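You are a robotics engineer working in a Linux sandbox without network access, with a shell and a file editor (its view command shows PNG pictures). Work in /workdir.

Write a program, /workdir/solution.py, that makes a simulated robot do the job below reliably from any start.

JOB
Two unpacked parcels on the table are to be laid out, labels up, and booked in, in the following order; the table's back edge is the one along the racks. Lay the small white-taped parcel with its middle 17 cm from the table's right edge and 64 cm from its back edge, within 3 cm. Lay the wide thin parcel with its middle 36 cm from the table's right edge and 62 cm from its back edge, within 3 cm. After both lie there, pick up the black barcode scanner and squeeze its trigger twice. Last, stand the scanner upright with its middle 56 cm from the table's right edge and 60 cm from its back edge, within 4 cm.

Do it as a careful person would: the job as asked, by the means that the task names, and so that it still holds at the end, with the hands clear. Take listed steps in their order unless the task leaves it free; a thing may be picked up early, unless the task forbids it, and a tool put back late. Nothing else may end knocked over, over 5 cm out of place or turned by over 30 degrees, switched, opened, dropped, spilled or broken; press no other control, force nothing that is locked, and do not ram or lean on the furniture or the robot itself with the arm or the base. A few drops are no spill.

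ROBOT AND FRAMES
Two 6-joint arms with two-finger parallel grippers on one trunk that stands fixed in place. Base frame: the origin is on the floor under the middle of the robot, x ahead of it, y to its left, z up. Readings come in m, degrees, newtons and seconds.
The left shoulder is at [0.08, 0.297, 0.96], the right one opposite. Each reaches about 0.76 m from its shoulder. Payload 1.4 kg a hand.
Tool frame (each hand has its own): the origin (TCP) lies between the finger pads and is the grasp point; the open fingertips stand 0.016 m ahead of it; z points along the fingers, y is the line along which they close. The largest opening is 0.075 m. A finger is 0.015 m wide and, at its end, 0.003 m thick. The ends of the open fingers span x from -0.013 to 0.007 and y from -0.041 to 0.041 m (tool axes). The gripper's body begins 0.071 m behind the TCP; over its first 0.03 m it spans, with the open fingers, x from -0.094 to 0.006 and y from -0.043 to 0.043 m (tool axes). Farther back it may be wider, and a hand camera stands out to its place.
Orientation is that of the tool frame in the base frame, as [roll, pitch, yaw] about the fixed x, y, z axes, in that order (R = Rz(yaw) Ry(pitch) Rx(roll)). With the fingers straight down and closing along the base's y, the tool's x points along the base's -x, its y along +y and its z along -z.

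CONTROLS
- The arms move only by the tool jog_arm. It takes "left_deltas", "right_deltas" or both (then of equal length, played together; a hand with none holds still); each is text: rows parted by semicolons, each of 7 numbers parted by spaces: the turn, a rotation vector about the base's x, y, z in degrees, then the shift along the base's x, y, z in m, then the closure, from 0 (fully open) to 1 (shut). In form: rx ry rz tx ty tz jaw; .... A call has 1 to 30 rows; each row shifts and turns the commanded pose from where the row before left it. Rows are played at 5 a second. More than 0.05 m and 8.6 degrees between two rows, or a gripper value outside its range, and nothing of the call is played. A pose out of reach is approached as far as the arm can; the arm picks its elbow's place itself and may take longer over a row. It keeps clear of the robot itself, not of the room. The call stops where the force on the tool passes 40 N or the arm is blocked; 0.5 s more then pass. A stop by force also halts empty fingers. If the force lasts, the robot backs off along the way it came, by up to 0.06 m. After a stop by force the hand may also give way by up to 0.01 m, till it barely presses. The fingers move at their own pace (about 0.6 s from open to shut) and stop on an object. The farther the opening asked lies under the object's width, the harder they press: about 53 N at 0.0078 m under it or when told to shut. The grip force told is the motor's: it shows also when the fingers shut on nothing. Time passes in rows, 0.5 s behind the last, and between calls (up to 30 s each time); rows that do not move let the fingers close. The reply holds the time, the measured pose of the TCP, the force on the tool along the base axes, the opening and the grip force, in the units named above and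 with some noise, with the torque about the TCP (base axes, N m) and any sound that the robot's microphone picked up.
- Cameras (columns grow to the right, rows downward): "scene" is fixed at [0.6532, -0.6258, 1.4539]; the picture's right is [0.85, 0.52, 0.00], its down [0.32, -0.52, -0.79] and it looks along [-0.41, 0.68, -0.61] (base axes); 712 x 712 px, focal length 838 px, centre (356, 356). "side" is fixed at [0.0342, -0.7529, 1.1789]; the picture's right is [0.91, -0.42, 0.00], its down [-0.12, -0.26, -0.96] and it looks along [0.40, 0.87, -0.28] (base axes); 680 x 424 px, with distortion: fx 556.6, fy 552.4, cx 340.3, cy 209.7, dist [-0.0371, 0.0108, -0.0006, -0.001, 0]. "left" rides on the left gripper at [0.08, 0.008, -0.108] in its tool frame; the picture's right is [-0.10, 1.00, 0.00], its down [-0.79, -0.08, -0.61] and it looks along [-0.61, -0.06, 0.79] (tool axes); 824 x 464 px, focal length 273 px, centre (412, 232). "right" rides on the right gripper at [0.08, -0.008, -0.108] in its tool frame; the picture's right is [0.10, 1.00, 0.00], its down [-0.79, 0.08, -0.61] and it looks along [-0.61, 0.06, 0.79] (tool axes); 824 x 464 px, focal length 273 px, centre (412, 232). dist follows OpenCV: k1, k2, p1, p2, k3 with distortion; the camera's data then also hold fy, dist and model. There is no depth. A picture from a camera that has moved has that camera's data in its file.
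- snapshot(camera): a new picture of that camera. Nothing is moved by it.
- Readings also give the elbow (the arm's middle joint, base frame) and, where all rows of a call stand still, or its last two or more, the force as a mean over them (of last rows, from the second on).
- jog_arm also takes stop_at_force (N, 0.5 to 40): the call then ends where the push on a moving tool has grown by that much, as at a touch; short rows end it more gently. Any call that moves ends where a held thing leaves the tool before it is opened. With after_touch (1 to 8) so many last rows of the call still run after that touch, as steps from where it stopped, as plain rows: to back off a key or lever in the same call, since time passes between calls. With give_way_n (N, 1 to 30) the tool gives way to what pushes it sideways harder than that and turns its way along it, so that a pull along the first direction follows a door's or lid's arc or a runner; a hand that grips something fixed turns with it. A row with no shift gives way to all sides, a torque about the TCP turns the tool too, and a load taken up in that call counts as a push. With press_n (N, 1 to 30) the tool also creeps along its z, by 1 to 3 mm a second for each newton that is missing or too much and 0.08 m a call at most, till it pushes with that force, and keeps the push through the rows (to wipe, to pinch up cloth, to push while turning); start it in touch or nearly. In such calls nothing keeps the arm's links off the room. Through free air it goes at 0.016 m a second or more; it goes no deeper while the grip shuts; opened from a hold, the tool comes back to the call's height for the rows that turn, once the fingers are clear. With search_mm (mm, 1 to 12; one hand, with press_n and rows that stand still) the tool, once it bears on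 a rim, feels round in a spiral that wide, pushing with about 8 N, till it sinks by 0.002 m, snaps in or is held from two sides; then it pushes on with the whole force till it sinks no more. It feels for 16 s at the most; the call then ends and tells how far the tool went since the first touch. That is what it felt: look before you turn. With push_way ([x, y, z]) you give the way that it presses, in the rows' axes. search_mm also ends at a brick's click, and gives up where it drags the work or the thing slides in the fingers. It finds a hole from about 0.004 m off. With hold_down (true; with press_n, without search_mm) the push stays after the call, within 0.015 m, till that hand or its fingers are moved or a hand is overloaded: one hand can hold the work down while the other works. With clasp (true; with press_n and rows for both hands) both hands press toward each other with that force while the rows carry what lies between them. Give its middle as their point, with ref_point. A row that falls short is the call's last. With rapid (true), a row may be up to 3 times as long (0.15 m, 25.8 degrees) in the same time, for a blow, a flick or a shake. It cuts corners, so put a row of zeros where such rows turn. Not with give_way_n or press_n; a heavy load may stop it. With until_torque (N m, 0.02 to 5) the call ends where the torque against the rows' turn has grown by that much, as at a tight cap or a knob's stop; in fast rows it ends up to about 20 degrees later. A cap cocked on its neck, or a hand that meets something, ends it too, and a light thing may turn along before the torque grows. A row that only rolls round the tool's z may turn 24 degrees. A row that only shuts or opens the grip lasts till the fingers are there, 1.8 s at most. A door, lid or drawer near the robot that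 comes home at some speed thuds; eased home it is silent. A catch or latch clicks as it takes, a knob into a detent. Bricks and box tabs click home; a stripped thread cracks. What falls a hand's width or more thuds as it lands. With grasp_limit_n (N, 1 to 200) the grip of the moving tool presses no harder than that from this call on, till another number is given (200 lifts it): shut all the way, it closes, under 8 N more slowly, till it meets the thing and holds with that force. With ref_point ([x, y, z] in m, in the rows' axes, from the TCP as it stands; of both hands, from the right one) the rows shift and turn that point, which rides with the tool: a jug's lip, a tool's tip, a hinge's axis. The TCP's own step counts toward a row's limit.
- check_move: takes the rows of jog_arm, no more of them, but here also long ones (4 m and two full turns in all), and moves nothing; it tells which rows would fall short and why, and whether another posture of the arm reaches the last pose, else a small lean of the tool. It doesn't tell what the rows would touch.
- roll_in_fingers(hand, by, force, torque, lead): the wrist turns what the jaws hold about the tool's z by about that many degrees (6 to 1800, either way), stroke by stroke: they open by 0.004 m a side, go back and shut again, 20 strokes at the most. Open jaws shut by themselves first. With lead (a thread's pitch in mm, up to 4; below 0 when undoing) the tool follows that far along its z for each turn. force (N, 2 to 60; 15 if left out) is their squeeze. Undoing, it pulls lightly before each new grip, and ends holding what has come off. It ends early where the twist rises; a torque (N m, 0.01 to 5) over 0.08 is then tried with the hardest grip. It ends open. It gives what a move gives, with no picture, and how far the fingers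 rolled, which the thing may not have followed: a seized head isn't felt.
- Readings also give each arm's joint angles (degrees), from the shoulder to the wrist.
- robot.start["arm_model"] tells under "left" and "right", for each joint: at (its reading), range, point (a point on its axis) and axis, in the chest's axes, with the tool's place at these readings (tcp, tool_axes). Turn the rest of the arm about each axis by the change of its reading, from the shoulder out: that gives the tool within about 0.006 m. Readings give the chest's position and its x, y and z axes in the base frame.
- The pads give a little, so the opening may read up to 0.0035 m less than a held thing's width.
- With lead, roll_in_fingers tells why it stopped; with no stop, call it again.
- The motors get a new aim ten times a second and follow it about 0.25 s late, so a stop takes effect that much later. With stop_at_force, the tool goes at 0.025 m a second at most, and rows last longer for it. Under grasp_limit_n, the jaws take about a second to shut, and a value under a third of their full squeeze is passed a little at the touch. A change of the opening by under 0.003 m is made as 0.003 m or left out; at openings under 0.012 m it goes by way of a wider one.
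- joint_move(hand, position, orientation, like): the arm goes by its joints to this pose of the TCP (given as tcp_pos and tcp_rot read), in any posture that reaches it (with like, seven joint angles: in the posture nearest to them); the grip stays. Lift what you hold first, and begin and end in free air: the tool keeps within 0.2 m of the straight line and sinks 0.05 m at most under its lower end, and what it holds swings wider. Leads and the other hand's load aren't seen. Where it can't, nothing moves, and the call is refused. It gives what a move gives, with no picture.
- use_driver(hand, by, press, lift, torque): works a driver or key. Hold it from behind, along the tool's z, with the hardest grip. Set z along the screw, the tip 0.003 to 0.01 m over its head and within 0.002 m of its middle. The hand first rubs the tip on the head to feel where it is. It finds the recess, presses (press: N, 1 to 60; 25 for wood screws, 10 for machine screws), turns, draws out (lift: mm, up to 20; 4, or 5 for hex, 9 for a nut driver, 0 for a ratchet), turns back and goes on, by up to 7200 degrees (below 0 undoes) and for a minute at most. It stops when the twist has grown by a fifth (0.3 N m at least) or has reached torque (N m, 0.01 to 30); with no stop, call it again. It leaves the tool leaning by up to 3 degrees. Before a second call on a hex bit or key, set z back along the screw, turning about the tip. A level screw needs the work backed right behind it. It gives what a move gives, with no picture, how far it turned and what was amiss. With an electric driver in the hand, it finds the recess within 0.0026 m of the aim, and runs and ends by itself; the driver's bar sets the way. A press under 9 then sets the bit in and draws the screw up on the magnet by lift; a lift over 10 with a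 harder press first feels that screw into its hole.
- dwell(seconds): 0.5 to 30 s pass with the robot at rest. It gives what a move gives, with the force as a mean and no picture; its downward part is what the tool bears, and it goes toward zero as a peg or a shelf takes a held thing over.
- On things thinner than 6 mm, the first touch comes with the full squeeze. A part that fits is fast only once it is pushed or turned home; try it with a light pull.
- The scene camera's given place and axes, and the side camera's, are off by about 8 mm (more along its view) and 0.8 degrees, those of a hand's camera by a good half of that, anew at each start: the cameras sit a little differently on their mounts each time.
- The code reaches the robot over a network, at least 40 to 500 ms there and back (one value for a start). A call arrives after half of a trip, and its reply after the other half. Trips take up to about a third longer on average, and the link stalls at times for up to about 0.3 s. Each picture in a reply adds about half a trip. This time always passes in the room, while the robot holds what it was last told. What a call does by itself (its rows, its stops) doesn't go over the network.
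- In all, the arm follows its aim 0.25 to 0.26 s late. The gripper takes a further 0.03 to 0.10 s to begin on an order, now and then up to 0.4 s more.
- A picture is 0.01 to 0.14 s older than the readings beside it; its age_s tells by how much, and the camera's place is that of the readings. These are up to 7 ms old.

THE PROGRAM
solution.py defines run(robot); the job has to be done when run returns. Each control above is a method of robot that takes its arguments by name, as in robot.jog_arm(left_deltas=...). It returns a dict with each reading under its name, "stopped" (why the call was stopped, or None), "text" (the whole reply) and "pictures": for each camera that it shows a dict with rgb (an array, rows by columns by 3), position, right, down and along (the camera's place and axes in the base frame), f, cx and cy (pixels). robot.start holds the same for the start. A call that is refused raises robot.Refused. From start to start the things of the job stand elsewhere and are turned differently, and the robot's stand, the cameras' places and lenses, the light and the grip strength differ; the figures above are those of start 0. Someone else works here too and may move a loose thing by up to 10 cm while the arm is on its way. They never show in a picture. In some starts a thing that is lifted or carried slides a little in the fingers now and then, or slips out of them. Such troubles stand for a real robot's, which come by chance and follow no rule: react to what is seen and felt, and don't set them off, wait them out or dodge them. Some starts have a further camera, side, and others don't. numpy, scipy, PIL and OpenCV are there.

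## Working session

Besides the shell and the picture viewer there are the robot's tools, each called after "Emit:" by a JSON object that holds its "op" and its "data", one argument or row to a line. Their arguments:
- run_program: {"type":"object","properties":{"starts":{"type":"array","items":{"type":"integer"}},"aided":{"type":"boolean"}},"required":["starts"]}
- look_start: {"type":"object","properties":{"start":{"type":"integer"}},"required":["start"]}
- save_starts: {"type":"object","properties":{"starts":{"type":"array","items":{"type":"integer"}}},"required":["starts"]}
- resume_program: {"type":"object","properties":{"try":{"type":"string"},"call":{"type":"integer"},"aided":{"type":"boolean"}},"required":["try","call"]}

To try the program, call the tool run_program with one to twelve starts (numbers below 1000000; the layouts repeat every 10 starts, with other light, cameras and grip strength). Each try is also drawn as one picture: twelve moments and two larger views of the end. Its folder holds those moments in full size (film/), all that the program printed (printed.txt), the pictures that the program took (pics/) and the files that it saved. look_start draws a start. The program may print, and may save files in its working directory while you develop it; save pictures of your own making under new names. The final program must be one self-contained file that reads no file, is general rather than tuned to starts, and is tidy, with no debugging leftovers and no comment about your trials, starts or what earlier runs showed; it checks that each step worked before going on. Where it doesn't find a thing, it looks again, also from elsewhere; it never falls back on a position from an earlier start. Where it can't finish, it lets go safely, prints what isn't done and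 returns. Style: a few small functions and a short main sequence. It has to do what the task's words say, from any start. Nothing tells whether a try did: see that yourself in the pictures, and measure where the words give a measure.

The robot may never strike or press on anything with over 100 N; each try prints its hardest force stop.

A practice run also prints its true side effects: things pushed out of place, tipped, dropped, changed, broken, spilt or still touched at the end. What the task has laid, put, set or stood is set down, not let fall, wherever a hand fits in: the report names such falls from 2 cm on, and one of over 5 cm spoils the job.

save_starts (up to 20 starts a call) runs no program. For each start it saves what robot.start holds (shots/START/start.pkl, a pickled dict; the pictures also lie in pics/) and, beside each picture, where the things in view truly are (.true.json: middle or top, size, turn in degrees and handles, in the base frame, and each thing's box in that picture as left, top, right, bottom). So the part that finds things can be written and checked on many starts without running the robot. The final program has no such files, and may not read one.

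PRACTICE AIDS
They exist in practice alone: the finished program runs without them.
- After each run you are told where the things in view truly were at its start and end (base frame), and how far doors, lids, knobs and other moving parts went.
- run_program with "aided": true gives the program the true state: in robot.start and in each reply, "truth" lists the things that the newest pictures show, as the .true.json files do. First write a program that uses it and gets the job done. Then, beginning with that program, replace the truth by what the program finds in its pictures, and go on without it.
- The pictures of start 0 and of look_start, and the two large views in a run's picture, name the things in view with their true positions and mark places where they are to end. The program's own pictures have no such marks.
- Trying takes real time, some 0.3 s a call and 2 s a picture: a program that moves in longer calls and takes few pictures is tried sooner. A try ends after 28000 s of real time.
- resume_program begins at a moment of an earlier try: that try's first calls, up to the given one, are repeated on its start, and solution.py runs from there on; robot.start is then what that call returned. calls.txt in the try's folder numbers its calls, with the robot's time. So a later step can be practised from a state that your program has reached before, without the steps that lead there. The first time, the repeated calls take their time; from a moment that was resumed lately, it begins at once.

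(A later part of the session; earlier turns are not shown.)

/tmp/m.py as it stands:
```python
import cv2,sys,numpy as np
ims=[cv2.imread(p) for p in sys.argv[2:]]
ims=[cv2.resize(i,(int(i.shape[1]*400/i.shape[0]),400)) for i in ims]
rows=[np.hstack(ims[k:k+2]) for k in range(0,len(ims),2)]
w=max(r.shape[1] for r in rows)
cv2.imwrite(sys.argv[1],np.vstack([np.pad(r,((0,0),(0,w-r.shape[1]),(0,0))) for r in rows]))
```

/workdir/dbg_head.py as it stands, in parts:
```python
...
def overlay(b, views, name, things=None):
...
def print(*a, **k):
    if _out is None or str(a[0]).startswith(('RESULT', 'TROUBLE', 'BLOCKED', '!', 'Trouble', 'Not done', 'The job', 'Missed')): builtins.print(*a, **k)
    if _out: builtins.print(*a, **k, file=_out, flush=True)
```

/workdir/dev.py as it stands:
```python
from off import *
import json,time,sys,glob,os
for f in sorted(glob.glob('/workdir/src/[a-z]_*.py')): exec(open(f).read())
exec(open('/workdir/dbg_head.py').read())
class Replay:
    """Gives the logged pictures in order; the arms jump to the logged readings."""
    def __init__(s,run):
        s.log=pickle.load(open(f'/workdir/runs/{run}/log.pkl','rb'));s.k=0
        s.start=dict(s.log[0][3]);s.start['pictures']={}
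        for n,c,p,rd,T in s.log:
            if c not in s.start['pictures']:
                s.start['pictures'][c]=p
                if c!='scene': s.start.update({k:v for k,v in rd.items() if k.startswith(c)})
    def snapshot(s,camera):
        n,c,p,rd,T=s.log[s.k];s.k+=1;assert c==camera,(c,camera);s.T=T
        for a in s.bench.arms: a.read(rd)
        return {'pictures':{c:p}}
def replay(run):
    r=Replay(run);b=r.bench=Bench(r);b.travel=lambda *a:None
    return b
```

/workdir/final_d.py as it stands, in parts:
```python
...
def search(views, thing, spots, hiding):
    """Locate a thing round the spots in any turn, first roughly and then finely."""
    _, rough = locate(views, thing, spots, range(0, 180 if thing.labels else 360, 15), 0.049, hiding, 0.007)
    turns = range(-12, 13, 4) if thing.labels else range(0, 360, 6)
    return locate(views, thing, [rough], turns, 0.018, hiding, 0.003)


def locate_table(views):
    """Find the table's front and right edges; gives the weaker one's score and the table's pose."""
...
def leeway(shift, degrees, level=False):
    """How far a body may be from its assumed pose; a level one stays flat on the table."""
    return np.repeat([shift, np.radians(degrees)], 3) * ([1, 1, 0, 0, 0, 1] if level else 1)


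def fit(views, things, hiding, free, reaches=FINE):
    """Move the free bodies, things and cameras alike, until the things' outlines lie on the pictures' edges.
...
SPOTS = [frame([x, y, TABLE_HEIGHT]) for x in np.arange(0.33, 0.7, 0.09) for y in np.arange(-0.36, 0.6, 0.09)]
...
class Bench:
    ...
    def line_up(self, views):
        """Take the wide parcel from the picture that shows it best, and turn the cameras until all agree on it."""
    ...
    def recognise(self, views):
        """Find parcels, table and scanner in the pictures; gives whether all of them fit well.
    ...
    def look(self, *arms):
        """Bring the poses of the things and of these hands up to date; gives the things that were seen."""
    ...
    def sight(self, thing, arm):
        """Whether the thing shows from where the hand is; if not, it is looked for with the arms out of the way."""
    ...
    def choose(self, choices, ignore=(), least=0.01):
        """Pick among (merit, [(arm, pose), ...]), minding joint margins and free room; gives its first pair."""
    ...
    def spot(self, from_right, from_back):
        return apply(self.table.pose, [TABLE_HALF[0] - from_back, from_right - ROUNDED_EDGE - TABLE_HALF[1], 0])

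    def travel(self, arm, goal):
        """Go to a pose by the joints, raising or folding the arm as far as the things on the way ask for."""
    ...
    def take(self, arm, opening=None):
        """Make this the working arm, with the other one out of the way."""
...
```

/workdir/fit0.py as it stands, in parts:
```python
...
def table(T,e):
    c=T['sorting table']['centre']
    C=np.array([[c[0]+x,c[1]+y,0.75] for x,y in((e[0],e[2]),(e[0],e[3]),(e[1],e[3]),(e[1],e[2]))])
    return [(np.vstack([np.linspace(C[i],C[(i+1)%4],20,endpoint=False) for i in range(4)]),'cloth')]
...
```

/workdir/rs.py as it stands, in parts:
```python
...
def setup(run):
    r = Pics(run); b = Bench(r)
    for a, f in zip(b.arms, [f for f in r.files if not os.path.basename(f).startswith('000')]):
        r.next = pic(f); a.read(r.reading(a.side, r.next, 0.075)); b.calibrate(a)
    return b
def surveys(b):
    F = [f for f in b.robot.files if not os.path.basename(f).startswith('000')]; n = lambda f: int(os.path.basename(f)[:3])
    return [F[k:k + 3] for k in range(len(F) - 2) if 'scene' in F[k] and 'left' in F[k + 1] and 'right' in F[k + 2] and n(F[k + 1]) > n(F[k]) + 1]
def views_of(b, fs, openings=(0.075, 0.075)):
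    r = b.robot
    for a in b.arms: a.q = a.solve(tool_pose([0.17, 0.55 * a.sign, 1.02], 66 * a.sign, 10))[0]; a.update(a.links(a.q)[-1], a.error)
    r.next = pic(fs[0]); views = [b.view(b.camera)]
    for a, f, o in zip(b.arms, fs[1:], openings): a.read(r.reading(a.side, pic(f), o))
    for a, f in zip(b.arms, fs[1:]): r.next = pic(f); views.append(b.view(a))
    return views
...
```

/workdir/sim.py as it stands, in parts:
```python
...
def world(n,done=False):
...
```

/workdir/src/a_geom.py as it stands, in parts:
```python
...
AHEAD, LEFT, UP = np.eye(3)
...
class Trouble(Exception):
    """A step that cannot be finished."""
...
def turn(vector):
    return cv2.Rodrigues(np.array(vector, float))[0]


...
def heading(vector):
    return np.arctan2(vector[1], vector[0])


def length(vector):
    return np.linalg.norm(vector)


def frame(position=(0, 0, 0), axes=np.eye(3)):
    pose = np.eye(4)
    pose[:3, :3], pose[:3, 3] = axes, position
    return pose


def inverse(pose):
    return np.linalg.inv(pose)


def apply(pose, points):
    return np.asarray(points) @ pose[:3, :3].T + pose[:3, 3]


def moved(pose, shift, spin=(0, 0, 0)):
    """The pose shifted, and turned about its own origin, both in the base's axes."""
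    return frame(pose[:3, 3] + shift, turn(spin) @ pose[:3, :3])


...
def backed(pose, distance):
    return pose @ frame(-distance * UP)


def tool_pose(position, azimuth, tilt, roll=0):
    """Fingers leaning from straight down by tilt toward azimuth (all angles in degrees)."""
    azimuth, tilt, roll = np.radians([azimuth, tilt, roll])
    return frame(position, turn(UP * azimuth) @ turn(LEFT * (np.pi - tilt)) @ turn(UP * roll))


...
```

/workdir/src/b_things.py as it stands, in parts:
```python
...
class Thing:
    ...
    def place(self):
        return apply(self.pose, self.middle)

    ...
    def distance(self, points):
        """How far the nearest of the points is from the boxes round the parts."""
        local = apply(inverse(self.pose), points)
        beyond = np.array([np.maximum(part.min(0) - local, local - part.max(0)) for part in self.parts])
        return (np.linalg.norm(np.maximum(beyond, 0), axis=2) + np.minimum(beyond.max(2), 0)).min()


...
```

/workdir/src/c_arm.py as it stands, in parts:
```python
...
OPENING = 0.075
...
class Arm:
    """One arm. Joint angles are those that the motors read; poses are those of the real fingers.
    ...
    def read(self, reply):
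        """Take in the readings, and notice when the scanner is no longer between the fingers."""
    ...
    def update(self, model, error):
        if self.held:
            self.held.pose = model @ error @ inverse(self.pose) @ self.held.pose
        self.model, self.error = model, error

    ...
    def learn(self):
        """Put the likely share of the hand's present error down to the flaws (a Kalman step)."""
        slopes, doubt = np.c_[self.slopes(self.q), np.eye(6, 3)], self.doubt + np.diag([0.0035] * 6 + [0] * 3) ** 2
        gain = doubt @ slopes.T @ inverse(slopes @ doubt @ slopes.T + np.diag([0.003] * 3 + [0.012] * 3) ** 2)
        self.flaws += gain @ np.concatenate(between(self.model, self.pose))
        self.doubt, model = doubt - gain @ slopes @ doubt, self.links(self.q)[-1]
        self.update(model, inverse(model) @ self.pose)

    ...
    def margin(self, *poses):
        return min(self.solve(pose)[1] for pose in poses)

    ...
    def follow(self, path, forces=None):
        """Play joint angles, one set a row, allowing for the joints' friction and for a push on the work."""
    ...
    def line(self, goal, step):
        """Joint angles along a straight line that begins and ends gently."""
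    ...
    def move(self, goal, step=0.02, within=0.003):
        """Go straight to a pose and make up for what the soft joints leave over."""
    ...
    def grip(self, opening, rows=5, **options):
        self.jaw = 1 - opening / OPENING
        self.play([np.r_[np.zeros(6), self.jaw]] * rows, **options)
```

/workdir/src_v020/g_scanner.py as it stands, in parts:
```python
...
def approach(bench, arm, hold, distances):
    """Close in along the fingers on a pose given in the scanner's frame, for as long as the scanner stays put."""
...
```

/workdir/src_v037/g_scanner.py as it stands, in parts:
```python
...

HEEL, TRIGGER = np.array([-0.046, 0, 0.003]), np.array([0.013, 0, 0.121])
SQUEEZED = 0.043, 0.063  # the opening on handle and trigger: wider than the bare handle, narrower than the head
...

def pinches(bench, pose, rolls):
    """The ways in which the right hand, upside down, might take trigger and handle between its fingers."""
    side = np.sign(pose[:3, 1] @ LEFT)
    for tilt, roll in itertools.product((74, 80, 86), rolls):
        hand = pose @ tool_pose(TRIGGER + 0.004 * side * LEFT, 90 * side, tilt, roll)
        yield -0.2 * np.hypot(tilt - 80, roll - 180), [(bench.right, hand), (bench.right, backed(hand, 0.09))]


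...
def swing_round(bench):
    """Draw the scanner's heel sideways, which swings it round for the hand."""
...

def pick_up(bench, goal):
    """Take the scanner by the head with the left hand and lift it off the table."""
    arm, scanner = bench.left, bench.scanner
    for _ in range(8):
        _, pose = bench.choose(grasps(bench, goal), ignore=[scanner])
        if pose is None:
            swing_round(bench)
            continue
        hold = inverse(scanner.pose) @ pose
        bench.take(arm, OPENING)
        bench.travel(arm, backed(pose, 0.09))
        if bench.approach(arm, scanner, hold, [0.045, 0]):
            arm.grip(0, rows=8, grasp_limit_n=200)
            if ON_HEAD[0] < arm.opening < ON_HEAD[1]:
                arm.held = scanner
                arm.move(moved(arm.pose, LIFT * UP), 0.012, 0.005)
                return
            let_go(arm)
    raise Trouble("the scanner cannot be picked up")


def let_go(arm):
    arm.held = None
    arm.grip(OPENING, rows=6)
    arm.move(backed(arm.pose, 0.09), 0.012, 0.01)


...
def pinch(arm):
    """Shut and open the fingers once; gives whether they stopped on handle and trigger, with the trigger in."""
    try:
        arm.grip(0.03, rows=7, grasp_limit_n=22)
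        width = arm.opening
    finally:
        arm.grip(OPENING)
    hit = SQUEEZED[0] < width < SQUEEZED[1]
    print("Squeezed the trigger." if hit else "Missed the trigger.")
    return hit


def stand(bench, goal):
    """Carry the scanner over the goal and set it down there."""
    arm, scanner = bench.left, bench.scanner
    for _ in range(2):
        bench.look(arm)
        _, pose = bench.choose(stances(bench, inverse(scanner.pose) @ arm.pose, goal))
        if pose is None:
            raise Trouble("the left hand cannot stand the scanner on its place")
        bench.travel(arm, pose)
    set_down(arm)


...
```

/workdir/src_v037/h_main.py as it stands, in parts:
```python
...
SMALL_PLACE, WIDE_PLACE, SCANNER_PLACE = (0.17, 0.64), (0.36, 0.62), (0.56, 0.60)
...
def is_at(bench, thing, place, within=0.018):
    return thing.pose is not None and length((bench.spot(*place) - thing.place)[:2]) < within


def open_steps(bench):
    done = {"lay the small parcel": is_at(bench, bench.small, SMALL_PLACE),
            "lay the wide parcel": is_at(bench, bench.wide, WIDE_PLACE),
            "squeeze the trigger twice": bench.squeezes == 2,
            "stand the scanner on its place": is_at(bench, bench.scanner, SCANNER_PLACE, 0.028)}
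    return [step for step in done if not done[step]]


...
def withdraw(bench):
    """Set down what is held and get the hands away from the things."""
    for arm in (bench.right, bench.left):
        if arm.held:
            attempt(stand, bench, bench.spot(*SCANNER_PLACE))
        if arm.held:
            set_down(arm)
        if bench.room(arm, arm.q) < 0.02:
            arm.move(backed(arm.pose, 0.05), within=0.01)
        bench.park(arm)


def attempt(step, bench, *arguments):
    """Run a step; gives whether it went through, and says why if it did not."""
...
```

```bash
cd /workdir && python3 - <<'E'
def sub(f, a, b):
    s=open(f).read(); assert s.count(a)==1,(f,a,s.count(a)); open(f,'w').write(s.replace(a,b))
f='src/g_scanner.py'
s=open(f).read()
a=s.index('HEEL, TRIGGER'); b=s.index('def pinches')
s=s[:a]+'''HEEL, TRIGGER, HEAD = np.array([[-0.046, 0, 0.003], [0.013, 0, 0.121], [0.02, 0, 0.162]])
ON_HANDLE, ON_TRIGGER, ON_HEAD = (0.026, 0.042), (0.043, 0.063), (0.058, 0.072)  # openings of the shut fingers
STANDING, LIFT = np.eye(4), 0.06
CLEAR_PLACE = 0.71, 0.66


def head_grasp(tilt):
    """A hand's pose on the head, in the scanner's frame: from behind, or from in front if the tilt is below 0."""
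    return tool_pose(HEAD, 180 * (tilt < 0), abs(tilt))


def handle_grasp(rest, tilt, aside=0):
    """A hand's pose on the handle of the lying scanner, clear of the trigger; tilts under 90 can stand it up."""
    height = 0.09 if 60 < tilt < 90 else 0.073
    return tool_pose(height * UP, np.degrees(heading(-rest[2])) + aside, tilt, 180 * (tilt < 90))


def stances(bench, goal, rest, *holds):
    """The ways in which the scanner might be brought over the goal, with each of the holds in the left arm's reach."""
    for yaw in np.radians(range(0, 360, 10)):
        hands = [frame(goal + 0.03 * UP, turn(UP * yaw)) @ rest @ hold for hold in holds]
        yield 0.1 * bench.left.margin(*hands), [(bench.left, backed(each, way)) for each in hands for way in (0, 0.05)]


def grasps(bench, goal):
    """The ways in which the left hand might take the head so that it can also put the scanner down."""
    for tilt in (-54, -46, -38, -30, 30, 38, 46, 54):
        pose = bench.scanner.pose @ head_grasp(tilt)
        _, last = max(stances(bench, goal, STANDING, head_grasp(tilt)), key=lambda choice: choice[0])
        first = [(bench.left, each) for each in (pose, backed(pose, 0.09), moved(pose, LIFT * UP))]
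        yield -0.1 * abs(abs(tilt) - 40), first + last


def rescues(bench, tilts):
    """The ways in which the left hand might take the fallen scanner by the handle."""
    for tilt, aside, skew in itertools.product(tilts, (0, -15, 15, -30, 30), (0, -12, 12)):
        pose = bench.scanner.pose @ handle_grasp(bench.scanner.rest, tilt, aside) @ frame(axes=turn(UP * np.radians(skew)))
        yield -0.2 * abs(aside) - 0.5 * abs(skew), [(bench.left, each) for each in (pose, backed(pose, 0.09), moved(pose, LIFT * UP))]


'''+s[b:]
a=s.index('def pick_up'); b=s.index('def let_go')
s=s[:a]+'''def seize(bench, pose, widths):
    """Shut the left hand on the scanner at this pose and lift it; gives whether the fingers hold it."""
    arm, scanner = bench.left, bench.scanner
    hold = inverse(scanner.pose) @ pose
    bench.take(arm, OPENING)
    bench.travel(arm, backed(pose, 0.09))
    if bench.approach(arm, scanner, hold, [0.045, 0]):
        arm.grip(0, rows=8, grasp_limit_n=200)
        if widths[0] < arm.opening < widths[1]:
            arm.held = scanner
            arm.move(moved(arm.pose, LIFT * UP), 0.012, 0.005)
            return True
        let_go(arm)
    return False


def raise_up(bench):
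    """Stand the fallen scanner on its foot, or else lay it down so that the next grasp can."""
    scanner, rest = bench.scanner, bench.scanner.rest
    tilt = 58 if abs(rest[2, 1]) > 0.5 else 68
    for tilts, ending in (([tilt], [STANDING]), ([112, 122, 132], [rest, handle_grasp(rest, tilt)]), ):
        _, pose = bench.choose(rescues(bench, tilts), ignore=[scanner], least=0.005)
        if pose is not None:
            if seize(bench, pose, ON_HANDLE):
                put(bench, bench.spot(*CLEAR_PLACE), *ending)
                bench.sight(scanner, bench.left)
            return
    raise Trouble("no hand can get at the fallen scanner")


def pick_up(bench, goal):
    """Take the scanner by the head with the left hand and lift it off the table."""
    for _ in range(8):
        if not bench.scanner.upright:
            raise_up(bench)
            continue
        _, pose = bench.choose(grasps(bench, goal), ignore=[bench.scanner])
        if pose is None:
            swing_round(bench)
        elif seize(bench, pose, ON_HEAD):
            return
    raise Trouble("the scanner cannot be picked up")


'''+s[b:]
s=s.replace('SQUEEZED[0] < width < SQUEEZED[1]','ON_TRIGGER[0] < width < ON_TRIGGER[1]')
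a=s.index('def stand(')
s=s[:a]+'''def put(bench, goal, rest=STANDING, *later_holds):
    """Carry the scanner over the goal and set it down there."""
    arm, scanner = bench.left, bench.scanner
    for _ in range(2):
        bench.look(arm)
        _, pose = bench.choose(stances(bench, goal, rest, inverse(scanner.pose) @ arm.pose, *later_holds))
        if pose is None:
            raise Trouble("the left hand cannot put the scanner on its place")
        bench.travel(arm, pose)
    set_down(arm)


def set_down(arm):
    """Lower what the hand holds, level, until the table bears it, and let go."""
    pose = arm.held.landing @ inverse(arm.held.pose) @ arm.pose
    arm.move(moved(pose, 0.01 * UP), 0.01)
    touch = arm.line(moved(pose, -0.004 * UP), 0.004)
    arm.follow(touch + touch[-1:] * 4, np.r_[np.zeros(len(touch)), 1, 2, 3, 3][:, None] * -UP)
    let_go(arm)
'''
open(f,'w').write(s)
f='src/h_main.py'
sub(f,'        stand(bench, goal)','        put(bench, goal)')
sub(f,'attempt(stand, bench,','attempt(put, bench,')
sub(f,'''is_at(bench, bench.scanner, SCANNER_PLACE, 0.028)}''','''is_at(bench, bench.scanner, SCANNER_PLACE, 0.028)}''')
sub(f,'''    return thing.pose is not None and length(''','''    return thing.pose is not None and thing.upright and length(''')
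E
cat > t_fall.py <<'E'
from sim import *
import builtins, collections, dev
rng=np.random.default_rng(int(sys.argv[1])); res=collections.Counter()
def _grip(self,opening,*a,**k):
    self.opening=(.064 if B.scanner.upright else .035) if k.get('grasp_limit_n')==200 else .05 if k else opening;return True
Arm.grip=_grip
steps=[]
def spy(name):
    old=getattr(dev,name)
    def new(*a,**k): steps.append(name[:2]); return old(*a,**k)
    setattr(dev,name,new)
spy('raise_up');spy('swing_round')
for it in range(int(sys.argv[2])):
    n=rng.integers(10); B=b=world(n,True); sc=b.scanner; goal=b.spot(*SCANNER_PLACE)
    foot=sc.pose[:3,3]+rng.uniform(0,1)**2*(goal+[-0.1,-0.02,0]-sc.pose[:3,3])+np.r_[rng.normal(0,0.02,2),0]
    k=rng.choice([1,2,3,4],p=[.4,.1,.25,.25]); yaw=heading(foot-b.left.base)+rng.uniform(-1.2,1.2)+np.pi*(rng.random()<0.25)+rng.normal(0,0.3)
    level=frame(foot,turn(UP*yaw)); d=(level@sc.rests[k])[:3,2]*[1,1,0]
    sc.pose=moved(level,d*rng.uniform(0.12,0.17))@sc.rests[k]
    P=apply(sc.pose,sc.points); b.sack.pose=b.table.pose
    if P[:,0].min()<b.table.pose[0,3]-0.4075-0.02 or b.wide.distance(P)<0 or b.sack.distance(P)<-0.02: continue
    p0=sc.place; steps.clear()
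    b.sight=lambda *a:True
    try:
        for _ in range(4):
            if sc.upright: break
            dev.raise_up(b)
        ok=sc.upright and (b.choose(grasps(b,goal),ignore=[sc])[1] is not None and 'ok' or 'ok+swing') or 'loop'
    except Trouble as t: ok=str(t)
    res[ok,len(steps)]+=1
    if not ok.startswith('ok'): builtins.print(n,k,p0[:2].round(2),'r %.2f'%length((p0-b.left.base)[:2]),'head az',round(np.degrees((heading(d)-heading(p0-b.left.base)+np.pi)%(2*np.pi)-np.pi)),ok,steps,'wide %.3f sack %.3f'%(b.wide.distance(P),b.sack.distance(P)),flush=True)
builtins.print(res)
E
(timeout 550 python3 t_fall.py 1 120 > /tmp/f1.txt 2>&1 &) ; timeout 550 python3 t_fall.py 2 120; sleep 5; cat /tmp/f1.txt
```

```text
8 3 [0.45 0.09] r 0.44 head az -36 the left hand cannot put the scanner on its place ['ra'] wide 0.042 sack 0.143
6 3 [0.49 0.49] r 0.47 head az 52 the left hand cannot put the scanner on its place ['ra'] wide 0.381 sack 0.108
6 1 [0.53 0.38] r 0.47 head az 43 the left hand cannot put the scanner on its place ['ra'] wide 0.280 sack 0.022
0 1 [0.53 0.15] r 0.49 head az -26 the left hand cannot put the scanner on its place ['ra'] wide 0.010 sack 0.013
9 4 [0.5  0.35] r 0.45 head az 44 the left hand cannot put the scanner on its place ['ra'] wide 0.244 sack 0.025
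5 1 [0.64 0.24] r 0.58 head az -22 the left hand cannot put the scanner on its place ['ra'] wide 0.220 sack -0.008
5 1 [0.58 0.13] r 0.55 head az -16 the left hand cannot put the scanner on its place ['ra'] wide 0.086 sack 0.051
9 4 [0.53 0.55] r 0.54 head az 36 the left hand cannot put the scanner on its place ['ra'] wide 0.439 sack 0.024
2 1 [0.61 0.1 ] r 0.59 head az -20 the left hand cannot put the scanner on its place ['ra'] wide 0.011 sack 0.024
6 3 [0.55 0.2 ] r 0.50 head az -41 the left hand cannot put the scanner on its place ['ra'] wide 0.110 sack -0.015
3 1 [0.59 0.12] r 0.56 head az -20 the left hand cannot put the scanner on its place ['ra'] wide 0.025 sack 0.048
3 1 [0.64 0.15] r 0.60 head az 0 the left hand cannot put the scanner on its place ['ra'] wide 0.097 sack -0.011
0 1 [0.53 0.36] r 0.47 head az 32 the left hand cannot put the scanner on its place ['ra'] wide 0.221 sack 0.008
5 1 [0.63 0.37] r 0.57 head az 35 the left hand cannot put the scanner on its place ['ra'] wide 0.325 sack 0.013
3 1 [0.62 0.25] r 0.56 head az 34 the left hand cannot put the scanner on its place ['ra'] wide 0.172 sack 0.009
7 4 [0.55 0.4 ] r 0.50 head az 45 the left hand cannot put the scanner on its place ['ra'] wide 0.286 sack 0.033
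8 1 [0.53 0.12] r 0.51 head az 39 the left hand cannot put the scanner on its place ['ra'] wide 0.109 sack 0.046
2 4 [0.64 0.45] r 0.60 head az 67 the left hand cannot put the scanner on its place ['ra'] wide 0.341 sack 0.026
9 1 [0.54 0.5 ] r 0.52 head az 21 the left hand cannot put the scanner on its place ['ra'] wide 0.403 sack 0.000
1 1 [0.58 0.34] r 0.53 head az 37 the left hand cannot put the scanner on its place ['ra'] wide 0.246 sack 0.003
6 1 [0.52 0.27] r 0.46 head az 38 the left hand cannot put the scanner on its place ['ra'] wide 0.191 sack 0.012
8 4 [0.54 0.26] r 0.48 head az 35 the left hand cannot put the scanner on its place ['ra'] wide 0.213 sack 0.029
7 1 [0.58 0.13] r 0.54 head az -39 the left hand cannot put the scanner on its place ['ra'] wide 0.023 sack 0.025
8 1 [0.5  0.19] r 0.45 head az -12 the left hand cannot put the scanner on its place ['ra'] wide 0.162 sack 0.081
8 3 [0.39 0.09] r 0.39 head az -51 the left hand cannot put the scanner on its place ['ra'] wide 0.040 sack 0.230
6 1 [0.58 0.54] r 0.57 head az 43 the left hand cannot put the scanner on its place ['ra'] wide 0.430 sack 0.006
8 1 [0.54 0.14] r 0.51 head az -8 the left hand cannot put the scanner on its place ['ra'] wide 0.105 sack 0.038
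6 4 [0.56 0.28] r 0.50 head az -52 the left hand cannot put the scanner on its place ['ra'] wide 0.157 sack 0.006
8 3 [0.43 0.39] r 0.38 head az 62 the left hand cannot put the scanner on its place ['ra'] wide 0.326 sack 0.212
5 1 [0.64 0.23] r 0.58 head az -25 the left hand cannot put the scanner on its place ['ra'] wide 0.204 sack -0.008
9 3 [0.54 0.23] r 0.49 head az -42 the left hand cannot put the scanner on its place ['ra'] wide 0.143 sack -0.014
4 3 [0.54 0.39] r 0.49 head az 64 the left hand cannot put the scanner on its place ['ra'] wide 0.273 sack 0.051
7 2 [0.55 0.27] r 0.49 head az 41 the left hand cannot put the scanner on its place ['ra'] wide 0.181 sack 0.031
8 1 [0.55 0.23] r 0.50 head az 9 the left hand cannot put the scanner on its place ['ra'] wide 0.239 sack 0.030
1 1 [0.54 0.24] r 0.48 head az 40 the left hand cannot put the scanner on its place ['ra'] wide 0.156 sack 0.044
6 2 [0.48 0.37] r 0.43 head az 58 the left hand cannot put the scanner on its place ['ra'] wide 0.251 sack 0.078
2 3 [0.42 0.03] r 0.46 head az -78 the left hand cannot put the scanner on its place ['ra'] wide 0.010 sack 0.228
9 1 [0.55 0.37] r 0.49 head az -43 the left hand cannot put the scanner on its place ['ra'] wide 0.289 sack -0.011
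4 3 [0.58 0.42] r 0.54 head az 47 no hand can get at the fallen scanner ['ra'] wide 0.303 sack -0.012
8 3 [0.49 0.16] r 0.45 head az -8 the left hand cannot put the scanner on its place ['ra'] wide 0.141 sack 0.087
1 4 [0.52 0.31] r 0.46 head az 55 the left hand cannot put the scanner on its place ['ra'] wide 0.202 sack 0.065
6 1 [0.55 0.24] r 0.50 head az 7 the left hand cannot put the scanner on its place ['ra'] wide 0.204 sack -0.015
Counter({('the left hand cannot put the scanner on its place', 1): 41, ('ok', 1): 19, ('ok', 2): 2, ('ok+swing', 1): 1, ('no hand can get at the fallen scanner', 1): 1})
5 1 [0.59 0.43] r 0.55 head az 40 the left hand cannot put the scanner on its place ['ra'] wide 0.383 sack 0.056
7 3 [0.59 0.16] r 0.55 head az -39 the left hand cannot put the scanner on its place ['ra'] wide 0.066 sack -0.006
8 4 [0.52 0.24] r 0.46 head az 64 the left hand cannot put the scanner on its place ['ra'] wide 0.178 sack 0.067
5 1 [0.64 0.13] r 0.61 head az -19 the left hand cannot put the scanner on its place ['ra'] wide 0.099 sack -0.006
8 1 [0.58 0.12] r 0.55 head az -2 the left hand cannot put the scanner on its place ['ra'] wide 0.104 sack 0.002
0 3 [0.54 0.36] r 0.49 head az 36 the left hand cannot put the scanner on its place ['ra'] wide 0.193 sack 0.010
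6 3 [0.53 0.25] r 0.47 head az -69 the left hand cannot put the scanner on its place ['ra'] wide 0.146 sack 0.026
1 3 [0.52 0.28] r 0.46 head az 61 the left hand cannot put the scanner on its place ['ra'] wide 0.164 sack 0.103
5 1 [0.61 0.11] r 0.58 head az 25 the left hand cannot put the scanner on its place ['ra'] wide 0.116 sack 0.020
1 3 [0.59 0.18] r 0.54 head az 6 the left hand cannot put the scanner on its place ['ra'] wide 0.123 sack -0.004
5 1 [0.58 0.11] r 0.55 head az -45 the left hand cannot put the scanner on its place ['ra'] wide 0.055 sack 0.087
8 4 [0.47 0.31] r 0.41 head az 65 the left hand cannot put the scanner on its place ['ra'] wide 0.246 sack 0.125
4 4 [0.52 0.38] r 0.47 head az 67 the left hand cannot put the scanner on its place ['ra'] wide 0.268 sack 0.033
9 1 [0.53 0.25] r 0.48 head az 2 the left hand cannot put the scanner on its place ['ra'] wide 0.205 sack 0.001
1 1 [0.54 0.16] r 0.50 head az 34 the left hand cannot put the scanner on its place ['ra'] wide 0.103 sack 0.042
5 1 [0.61 0.35] r 0.55 head az 8 the left hand cannot put the scanner on its place ['ra'] wide 0.344 sack 0.021
8 1 [0.51 0.29] r 0.45 head az 55 the left hand cannot put the scanner on its place ['ra'] wide 0.242 sack 0.092
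0 4 [0.46 0.35] r 0.40 head az 61 the left hand cannot put the scanner on its place ['ra'] wide 0.185 sack 0.083
4 4 [0.55 0.4 ] r 0.50 head az 59 the left hand cannot put the scanner on its place ['ra'] wide 0.287 sack -0.006
0 1 [0.54 0.11] r 0.52 head az -13 the left hand cannot put the scanner on its place ['ra'] wide 0.008 sack -0.009
5 1 [0.61 0.29] r 0.55 head az 0 the left hand cannot put the scanner on its place ['ra'] wide 0.303 sack 0.023
5 4 [0.59 0.2 ] r 0.54 head az 27 the left hand cannot put the scanner on its place ['ra'] wide 0.170 sack 0.037
8 3 [0.36 0.05] r 0.39 head az -49 the left hand cannot put the scanner on its place ['ra'] wide 0.000 sack 0.266
7 1 [0.59 0.28] r 0.53 head az 4 the left hand cannot put the scanner on its place ['ra'] wide 0.238 sack -0.009
3 4 [0.6  0.16] r 0.56 head az 24 the left hand cannot put the scanner on its place ['ra'] wide 0.091 sack 0.031
8 4 [0.57 0.15] r 0.53 head az 21 the left hand cannot put the scanner on its place ['ra'] wide 0.143 sack 0.012
0 1 [0.53 0.22] r 0.47 head az -11 the left hand cannot put the scanner on its place ['ra'] wide 0.105 sack 0.005
5 1 [0.62 0.21] r 0.57 head az -42 the left hand cannot put the scanner on its place ['ra'] wide 0.155 sack 0.025
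8 1 [0.55 0.09] r 0.53 head az 15 the left hand cannot put the scanner on its place ['ra'] wide 0.086 sack 0.033
8 1 [0.47 0.1 ] r 0.46 head az -24 the left hand cannot put the scanner on its place ['ra'] wide 0.049 sack 0.126
8 1 [0.55 0.16] r 0.51 head az 18 the left hand cannot put the scanner on its place ['ra'] wide 0.169 sack 0.036
8 1 [0.55 0.11] r 0.53 head az 30 the left hand cannot put the scanner on its place ['ra'] wide 0.114 sack 0.029
5 1 [0.6  0.36] r 0.54 head az 47 the left hand cannot put the scanner on its place ['ra'] wide 0.312 sack 0.050
6 3 [0.52 0.23] r 0.46 head az -55 the left hand cannot put the scanner on its place ['ra'] wide 0.129 sack 0.021
8 4 [0.55 0.25] r 0.49 head az 2 the left hand cannot put the scanner on its place ['ra'] wide 0.237 sack 0.035
4 4 [0.48 0.1 ] r 0.47 head az 17 the left hand cannot put the scanner on its place ['ra'] wide 0.020 sack 0.054
Counter({('the left hand cannot put the scanner on its place', 1): 36, ('ok', 1): 22, ('ok+swing', 1): 3})
```

```bash
cd /workdir && cat > t_fall2.py <<'E'
from sim import *
import builtins
b=world(1,True); arm=b.left; sc=b.scanner
for k in (1,2,3):
  rest=sc.rests[k]; tilt=58 if k>2 else 68
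  for x in (0.42,0.47,0.52):
    builtins.print('rest',k,'x',x)
    d0=heading(rest[:3,2]); azs=range(50,131,10)
    def m(t,aside,az):
        h=frame([x,0.3,0.78],turn(UP*(np.radians(az)-d0)))@rest@handle_grasp(rest,t,aside)
        return arm.margin(h,backed(h,0.05))
    for t,aside in ((104,0),(112,0),(112,-20),(112,20),(122,0),(132,0),(tilt,0),(tilt,-20),(tilt,20)):
        builtins.print(f'  {t:3d} {aside:3d}',' '.join('%4.0f'%m(t,aside,az) for az in azs))
E
python3 t_fall2.py
```

```text
rest 1 x 0.42
  104   0   44   40   36   31   20   10    0   -9  -19
  112   0   49   43   37   25   15    4   -5  -15  -23
  112 -20   36   38   40   27   13    0  -12  -24  -35
  112  20   23   15    7    1   -6  -11  -16  -20  -23
  122   0   49   43   30   18    7   -4  -13  -21  -29
  132   0   42   37   22    9   -2  -12  -21  -28  -35
   68   0  -16   -6    4   14   25   33   36   40   43
   68 -20  -29  -16   -3   10   22   35   45   45   47
   68  20   -7   -7   -6   -4   -1    3    8   13   19
rest 1 x 0.47
  104   0   40   36   31   27   21   11    1   -9  -18
  112   0   47   40   33   26   16    6   -4  -13  -22
  112 -20   47   49   41   29   16    3  -10  -22  -33
  112  20   18    8   -2  -13  -28  -30  -32  -33  -34
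  122   0   53   45   33   21    9   -1  -11  -20  -33
  132   0   43   40   27   13    1  -10  -26  -37  -39
   68   0  -16   -6    4   15   23   28   32   36   39
   68 -20  -27  -15   -2   11   23   35   47   57   59
   68  20  -27  -30  -29  -27  -18  -11   -4    3   11
rest 1 x 0.52
  104   0   34   30   25   19   13    7    1   -8  -18
  112   0   42   35   28   19   10    0  -13  -22  -24
  112 -20   59   54   42   30   18    5   -8  -20  -31
  112  20    8   -8  -20  -24  -26  -29  -31  -33  -35
  122   0   52   41   30   17    4  -14  -25  -28  -31
  132   0   43   40   30   13   -6  -26  -31  -35  -38
   68   0  -15   -5    5   10   15   20   23   26   28
   68 -20  -26  -13   -1   11   23   35   47   57   56
   68  20  -29  -29  -27  -26  -24  -21  -18  -15  -12
rest 2 x 0.42
  104   0   33   33   33   33   31   21   11    1  -10
  112   0   39   38   36   34   26   16    6   -4  -14
  112 -20   47   46   45   33   21    8   -4  -16  -28
  112  20   16   12    8    5    3    2    1    1   -1
  122   0   47   43   38   30   20    9   -0  -10  -19
  132   0   52   47   35   23   12    2   -7  -16  -25
   68   0  -26  -18   -9    1   12   24   36   49   51
   68 -20  -38  -26  -14    0   15   29   37   33   30
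   68  20  -27  -23  -18  -12   -5    3   11   21   31
rest 2 x 0.47
  104   0   27   27   27   27   27   21   10    0  -10
  112   0   34   33   31   29   26   16    6   -4  -14
  112 -20   59   55   44   33   21    9   -3  -15  -26
  112  20    7    2   -4   -8  -12  -15  -15  -14  -12
  122   0   43   39   34   29   21   10    0   -9  -19
  132   0   52   44   36   25   14    4   -6  -15  -24
   68   0  -25  -17   -7    3   14   26   38   50   55
   68 -20  -35  -24  -11    3   17   32   45   44   41
   68  20  -38  -36  -34  -32  -29  -10    2   14   26
rest 2 x 0.52
  104   0   15   16   17   18   19   20   10    0  -10
  112   0   25   24   22   21   18   16    6   -4  -13
  112 -20   55   55   44   33   21   10   -2  -14  -25
  112  20  -14  -17  -19  -20  -22  -23  -23  -24  -23
  122   0   37   32   27   22   15    9    1   -9  -18
  132   0   48   40   31   21   11   -0  -19  -23  -25
   68   0  -29  -25  -17   -0   12   24   34   42   50
   68 -20  -33  -22   -8    5   20   33   46   56   54
   68  20  -37  -35  -33  -30  -27  -23  -18    2   15
rest 3 x 0.42
  104   0   47   43   40   32   22   11    1   -8  -18
  112   0   53   47   38   27   16    6   -4  -13  -22
  112 -20   35   36   39   27   14    1  -11  -23  -35
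  112  20   26   19   12    5   -1   -6  -10  -13  -15
  122   0   48   44   31   19    8   -2  -11  -20  -28
  132   0   43   38   24   11   -1  -11  -19  -27  -34
   58   0  -21  -12   -2    8   19   31   42   53   56
   58 -20  -36  -24  -11    2   17   30   39   37   36
   58  20  -12  -10   -7   -3    3    9   17   25   34
rest 3 x 0.47
  104   0   43   39   35   31   22   12    2   -8  -17
  112   0   50   44   37   28   17    7   -3  -12  -21
  112 -20   46   48   41   29   16    4   -9  -21  -32
  112  20   20   11    2   -7  -19  -27  -29  -30  -31
  122   0   55   46   34   22   11    0  -10  -19  -27
  132   0   45   42   28   15    3   -8  -17  -33  -36
   58   0  -21  -11   -1    9   20   32   42   49   56
   58 -20  -35  -22   -9    4   18   31   44   49   48
   58  20  -34  -32  -30  -23  -12   -2    8   18   28
rest 3 x 0.52
  104   0   35   31   27   23   18   13    3   -7  -17
  112   0   44   38   31   24   15    7   -2  -19  -21
  112 -20   59   54   42   30   18    5   -7  -19  -31
  112  20   10   -4  -18  -21  -24  -26  -28  -29  -31
  122   0   54   45   34   22   10   -4  -21  -25  -27
  132   0   46   42   31   17    1  -23  -28  -31  -34
   58   0  -23  -11   -1    9   18   25   31   37   42
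   58 -20  -33  -21   -8    6   19   32   44   56   61
   58  20  -33  -31  -29  -26  -23  -18  -14    3   12
```

```bash
cd /workdir && python3 - <<'E'
def sub(f, a, b):
    s=open(f).read(); assert s.count(a)==1,(f,a,s.count(a)); open(f,'w').write(s.replace(a,b))
f='src/g_scanner.py'
sub(f,'''def stances(bench, goal, rest, *holds):
    """The ways in which the scanner might be brought over the goal, with each of the holds in the left arm's reach."""
    for yaw in np.radians(range(0, 360, 10)):
        hands = [frame(goal + 0.03 * UP, turn(UP * yaw)) @ rest @ hold for hold in holds]
        yield 0.1 * bench.left.margin(*hands), [(bench.left, backed(each, way)) for each in hands for way in (0, 0.05)]
''','''def stances(bench, goal, rest, *holds):
    """The ways in which the left hand might bring the scanner over the goal, so that later holds are in reach too."""
    for yaw in np.radians(range(0, 360, 10)):
        hands = [frame(goal + 0.03 * UP, turn(UP * yaw)) @ rest @ hold for hold in holds]
        margin = bench.left.margin(*hands)
        yield min(margin, 10) + 0.1 * margin, [(bench.left, backed(hands[0], way)) for way in (0, 0.05)]
''')
E
(timeout 550 python3 t_fall.py 1 120 > /tmp/f1.txt 2>&1 &) ; timeout 550 python3 t_fall.py 2 120; sleep 8; cat /tmp/f1.txt
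```

```text
4 3 [0.58 0.42] r 0.54 head az 47 no hand can get at the fallen scanner ['ra'] wide 0.303 sack -0.012
Counter({('ok', 2): 43, ('ok', 1): 19, ('ok+swing', 1): 1, ('no hand can get at the fallen scanner', 1): 1})
Counter({('ok', 2): 36, ('ok', 1): 22, ('ok+swing', 1): 3})
```

```bash
cd /workdir && cat > rs7.py <<'E'
import sys
exec(open('/workdir/rs.py').read().split("if __name__")[0])
import builtins
run=sys.argv[1]; b=setup(run); fs=surveys(b)
views=views_of(b,fs[0]); b.recognise(views); [a.learn() for a in b.arms]
known={x:x.pose for x in (b.camera,*b.arms)}
for k in map(int,sys.argv[2:]):
    views=views_of(b,fs[k],(0,0))
    free=b.line_up(views)
    _,b.small.pose=search(views,b.small,SPOTS,[b.wide]); free[b.small]=free[b.wide]
    fit(views,b.parcels,b.parcels,free,(0.02,0.015,0.012,0.009,0.006,0.004))
    e,b.table.pose=locate_table(views); sc=b.scanner
    s,sc.pose=search(views,sc,SPOTS,b.parcels)
    free.update(dict.fromkeys([b.table,sc],leeway(0.03,5,level=True)))
    sh=fit(views,[b.table,*b.things],b.things,free); builtins.print(run,k,'upright',round(s,2),np.round(list(sh.values()),2))
    for name,vs in (('all',views),('hands',views[1:])):
        for j,rest in enumerate(sc.rests):
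            t=time.time(); s,sc.pose=search(vs,sc,[p@rest for p in SPOTS],b.parcels)
            q=fit(vs,[sc],b.things,{sc:free[sc]})[sc]
            builtins.print(f'  {name} rest {j} score {s:.2f} share {q:.2f}',sc.place.round(3),round(np.degrees(heading(sc.pose[:3,2]))),f'{time.time()-t:.0f}s',flush=True)
            if name=='all' and j==1: overlay(b,views,f'view/lie_{run}.png')
E
(timeout 550 python3 rs7.py 037_start7035 1 > /tmp/f1.txt 2>&1 &) ; timeout 550 python3 rs7.py 037_start7003 1; sleep 8; cat /tmp/f1.txt; python3 /tmp/m.py view/lie.png view/lie_037_start7003.png; python3 -c "
import cv2,numpy as np
a=[cv2.imread(f'/workdir/view/lie_037_start{n}.png') for n in (7003,7035)]
cv2.imwrite('/workdir/view/lie.png',cv2.resize(np.vstack(a),None,fx=0.75,fy=0.75,interpolation=cv2.INTER_AREA))"
```

```text
037_start7003 1 upright 0.32 [0.88 0.94 0.86 0.15]
  all rest 0 score 0.31 share 0.16 [ 0.272 -0.336  0.845] 0 13s
  all rest 1 score 0.54 share 0.87 [0.663 0.217 0.803] 34 12s
  all rest 2 score 0.43 share 0.25 [0.668 0.235 0.785] 38 12s
  all rest 3 score 0.38 share 0.28 [0.652 0.241 0.781] -149 10s
  all rest 4 score 0.37 share 0.44 [0.651 0.239 0.781] 37 11s
  hands rest 0 score 0.23 share 0.15 [0.601 0.194 0.845] 0 9s
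  hands rest 1 score 0.46 share 0.65 [0.667 0.207 0.803] 27 9s
  hands rest 2 score 0.44 share 0.60 [0.655 0.212 0.785] 36 9s
  hands rest 3 score 0.45 share 0.40 [0.687 0.201 0.781] 164 8s
  hands rest 4 score 0.37 share 0.20 [0.669 0.188 0.781] -167 8s
037_start7035 1 upright 0.31 [0.92 0.95 0.86 0.12]
  all rest 0 score 0.28 share 0.12 [ 0.274 -0.384  0.845] 0 12s
  all rest 1 score 0.75 share 0.92 [0.596 0.438 0.803] 53 11s
  all rest 2 score 0.64 share 0.42 [0.589 0.428 0.785] 54 12s
  all rest 3 score 0.48 share 0.23 [0.58  0.455 0.781] -131 11s
  all rest 4 score 0.49 share 0.27 [0.6   0.441 0.781] -109 12s
  hands rest 0 score 0.26 share 0.13 [0.52  0.383 0.845] 0 9s
  hands rest 1 score 0.75 share 0.89 [0.597 0.439 0.803] 53 8s
  hands rest 2 score 0.65 share 0.45 [0.589 0.429 0.785] 54 7s
  hands rest 3 score 0.52 share 0.35 [0.614 0.43  0.781] 52 8s
  hands rest 4 score 0.55 share 0.36 [0.612 0.434 0.781] -119 7s
```

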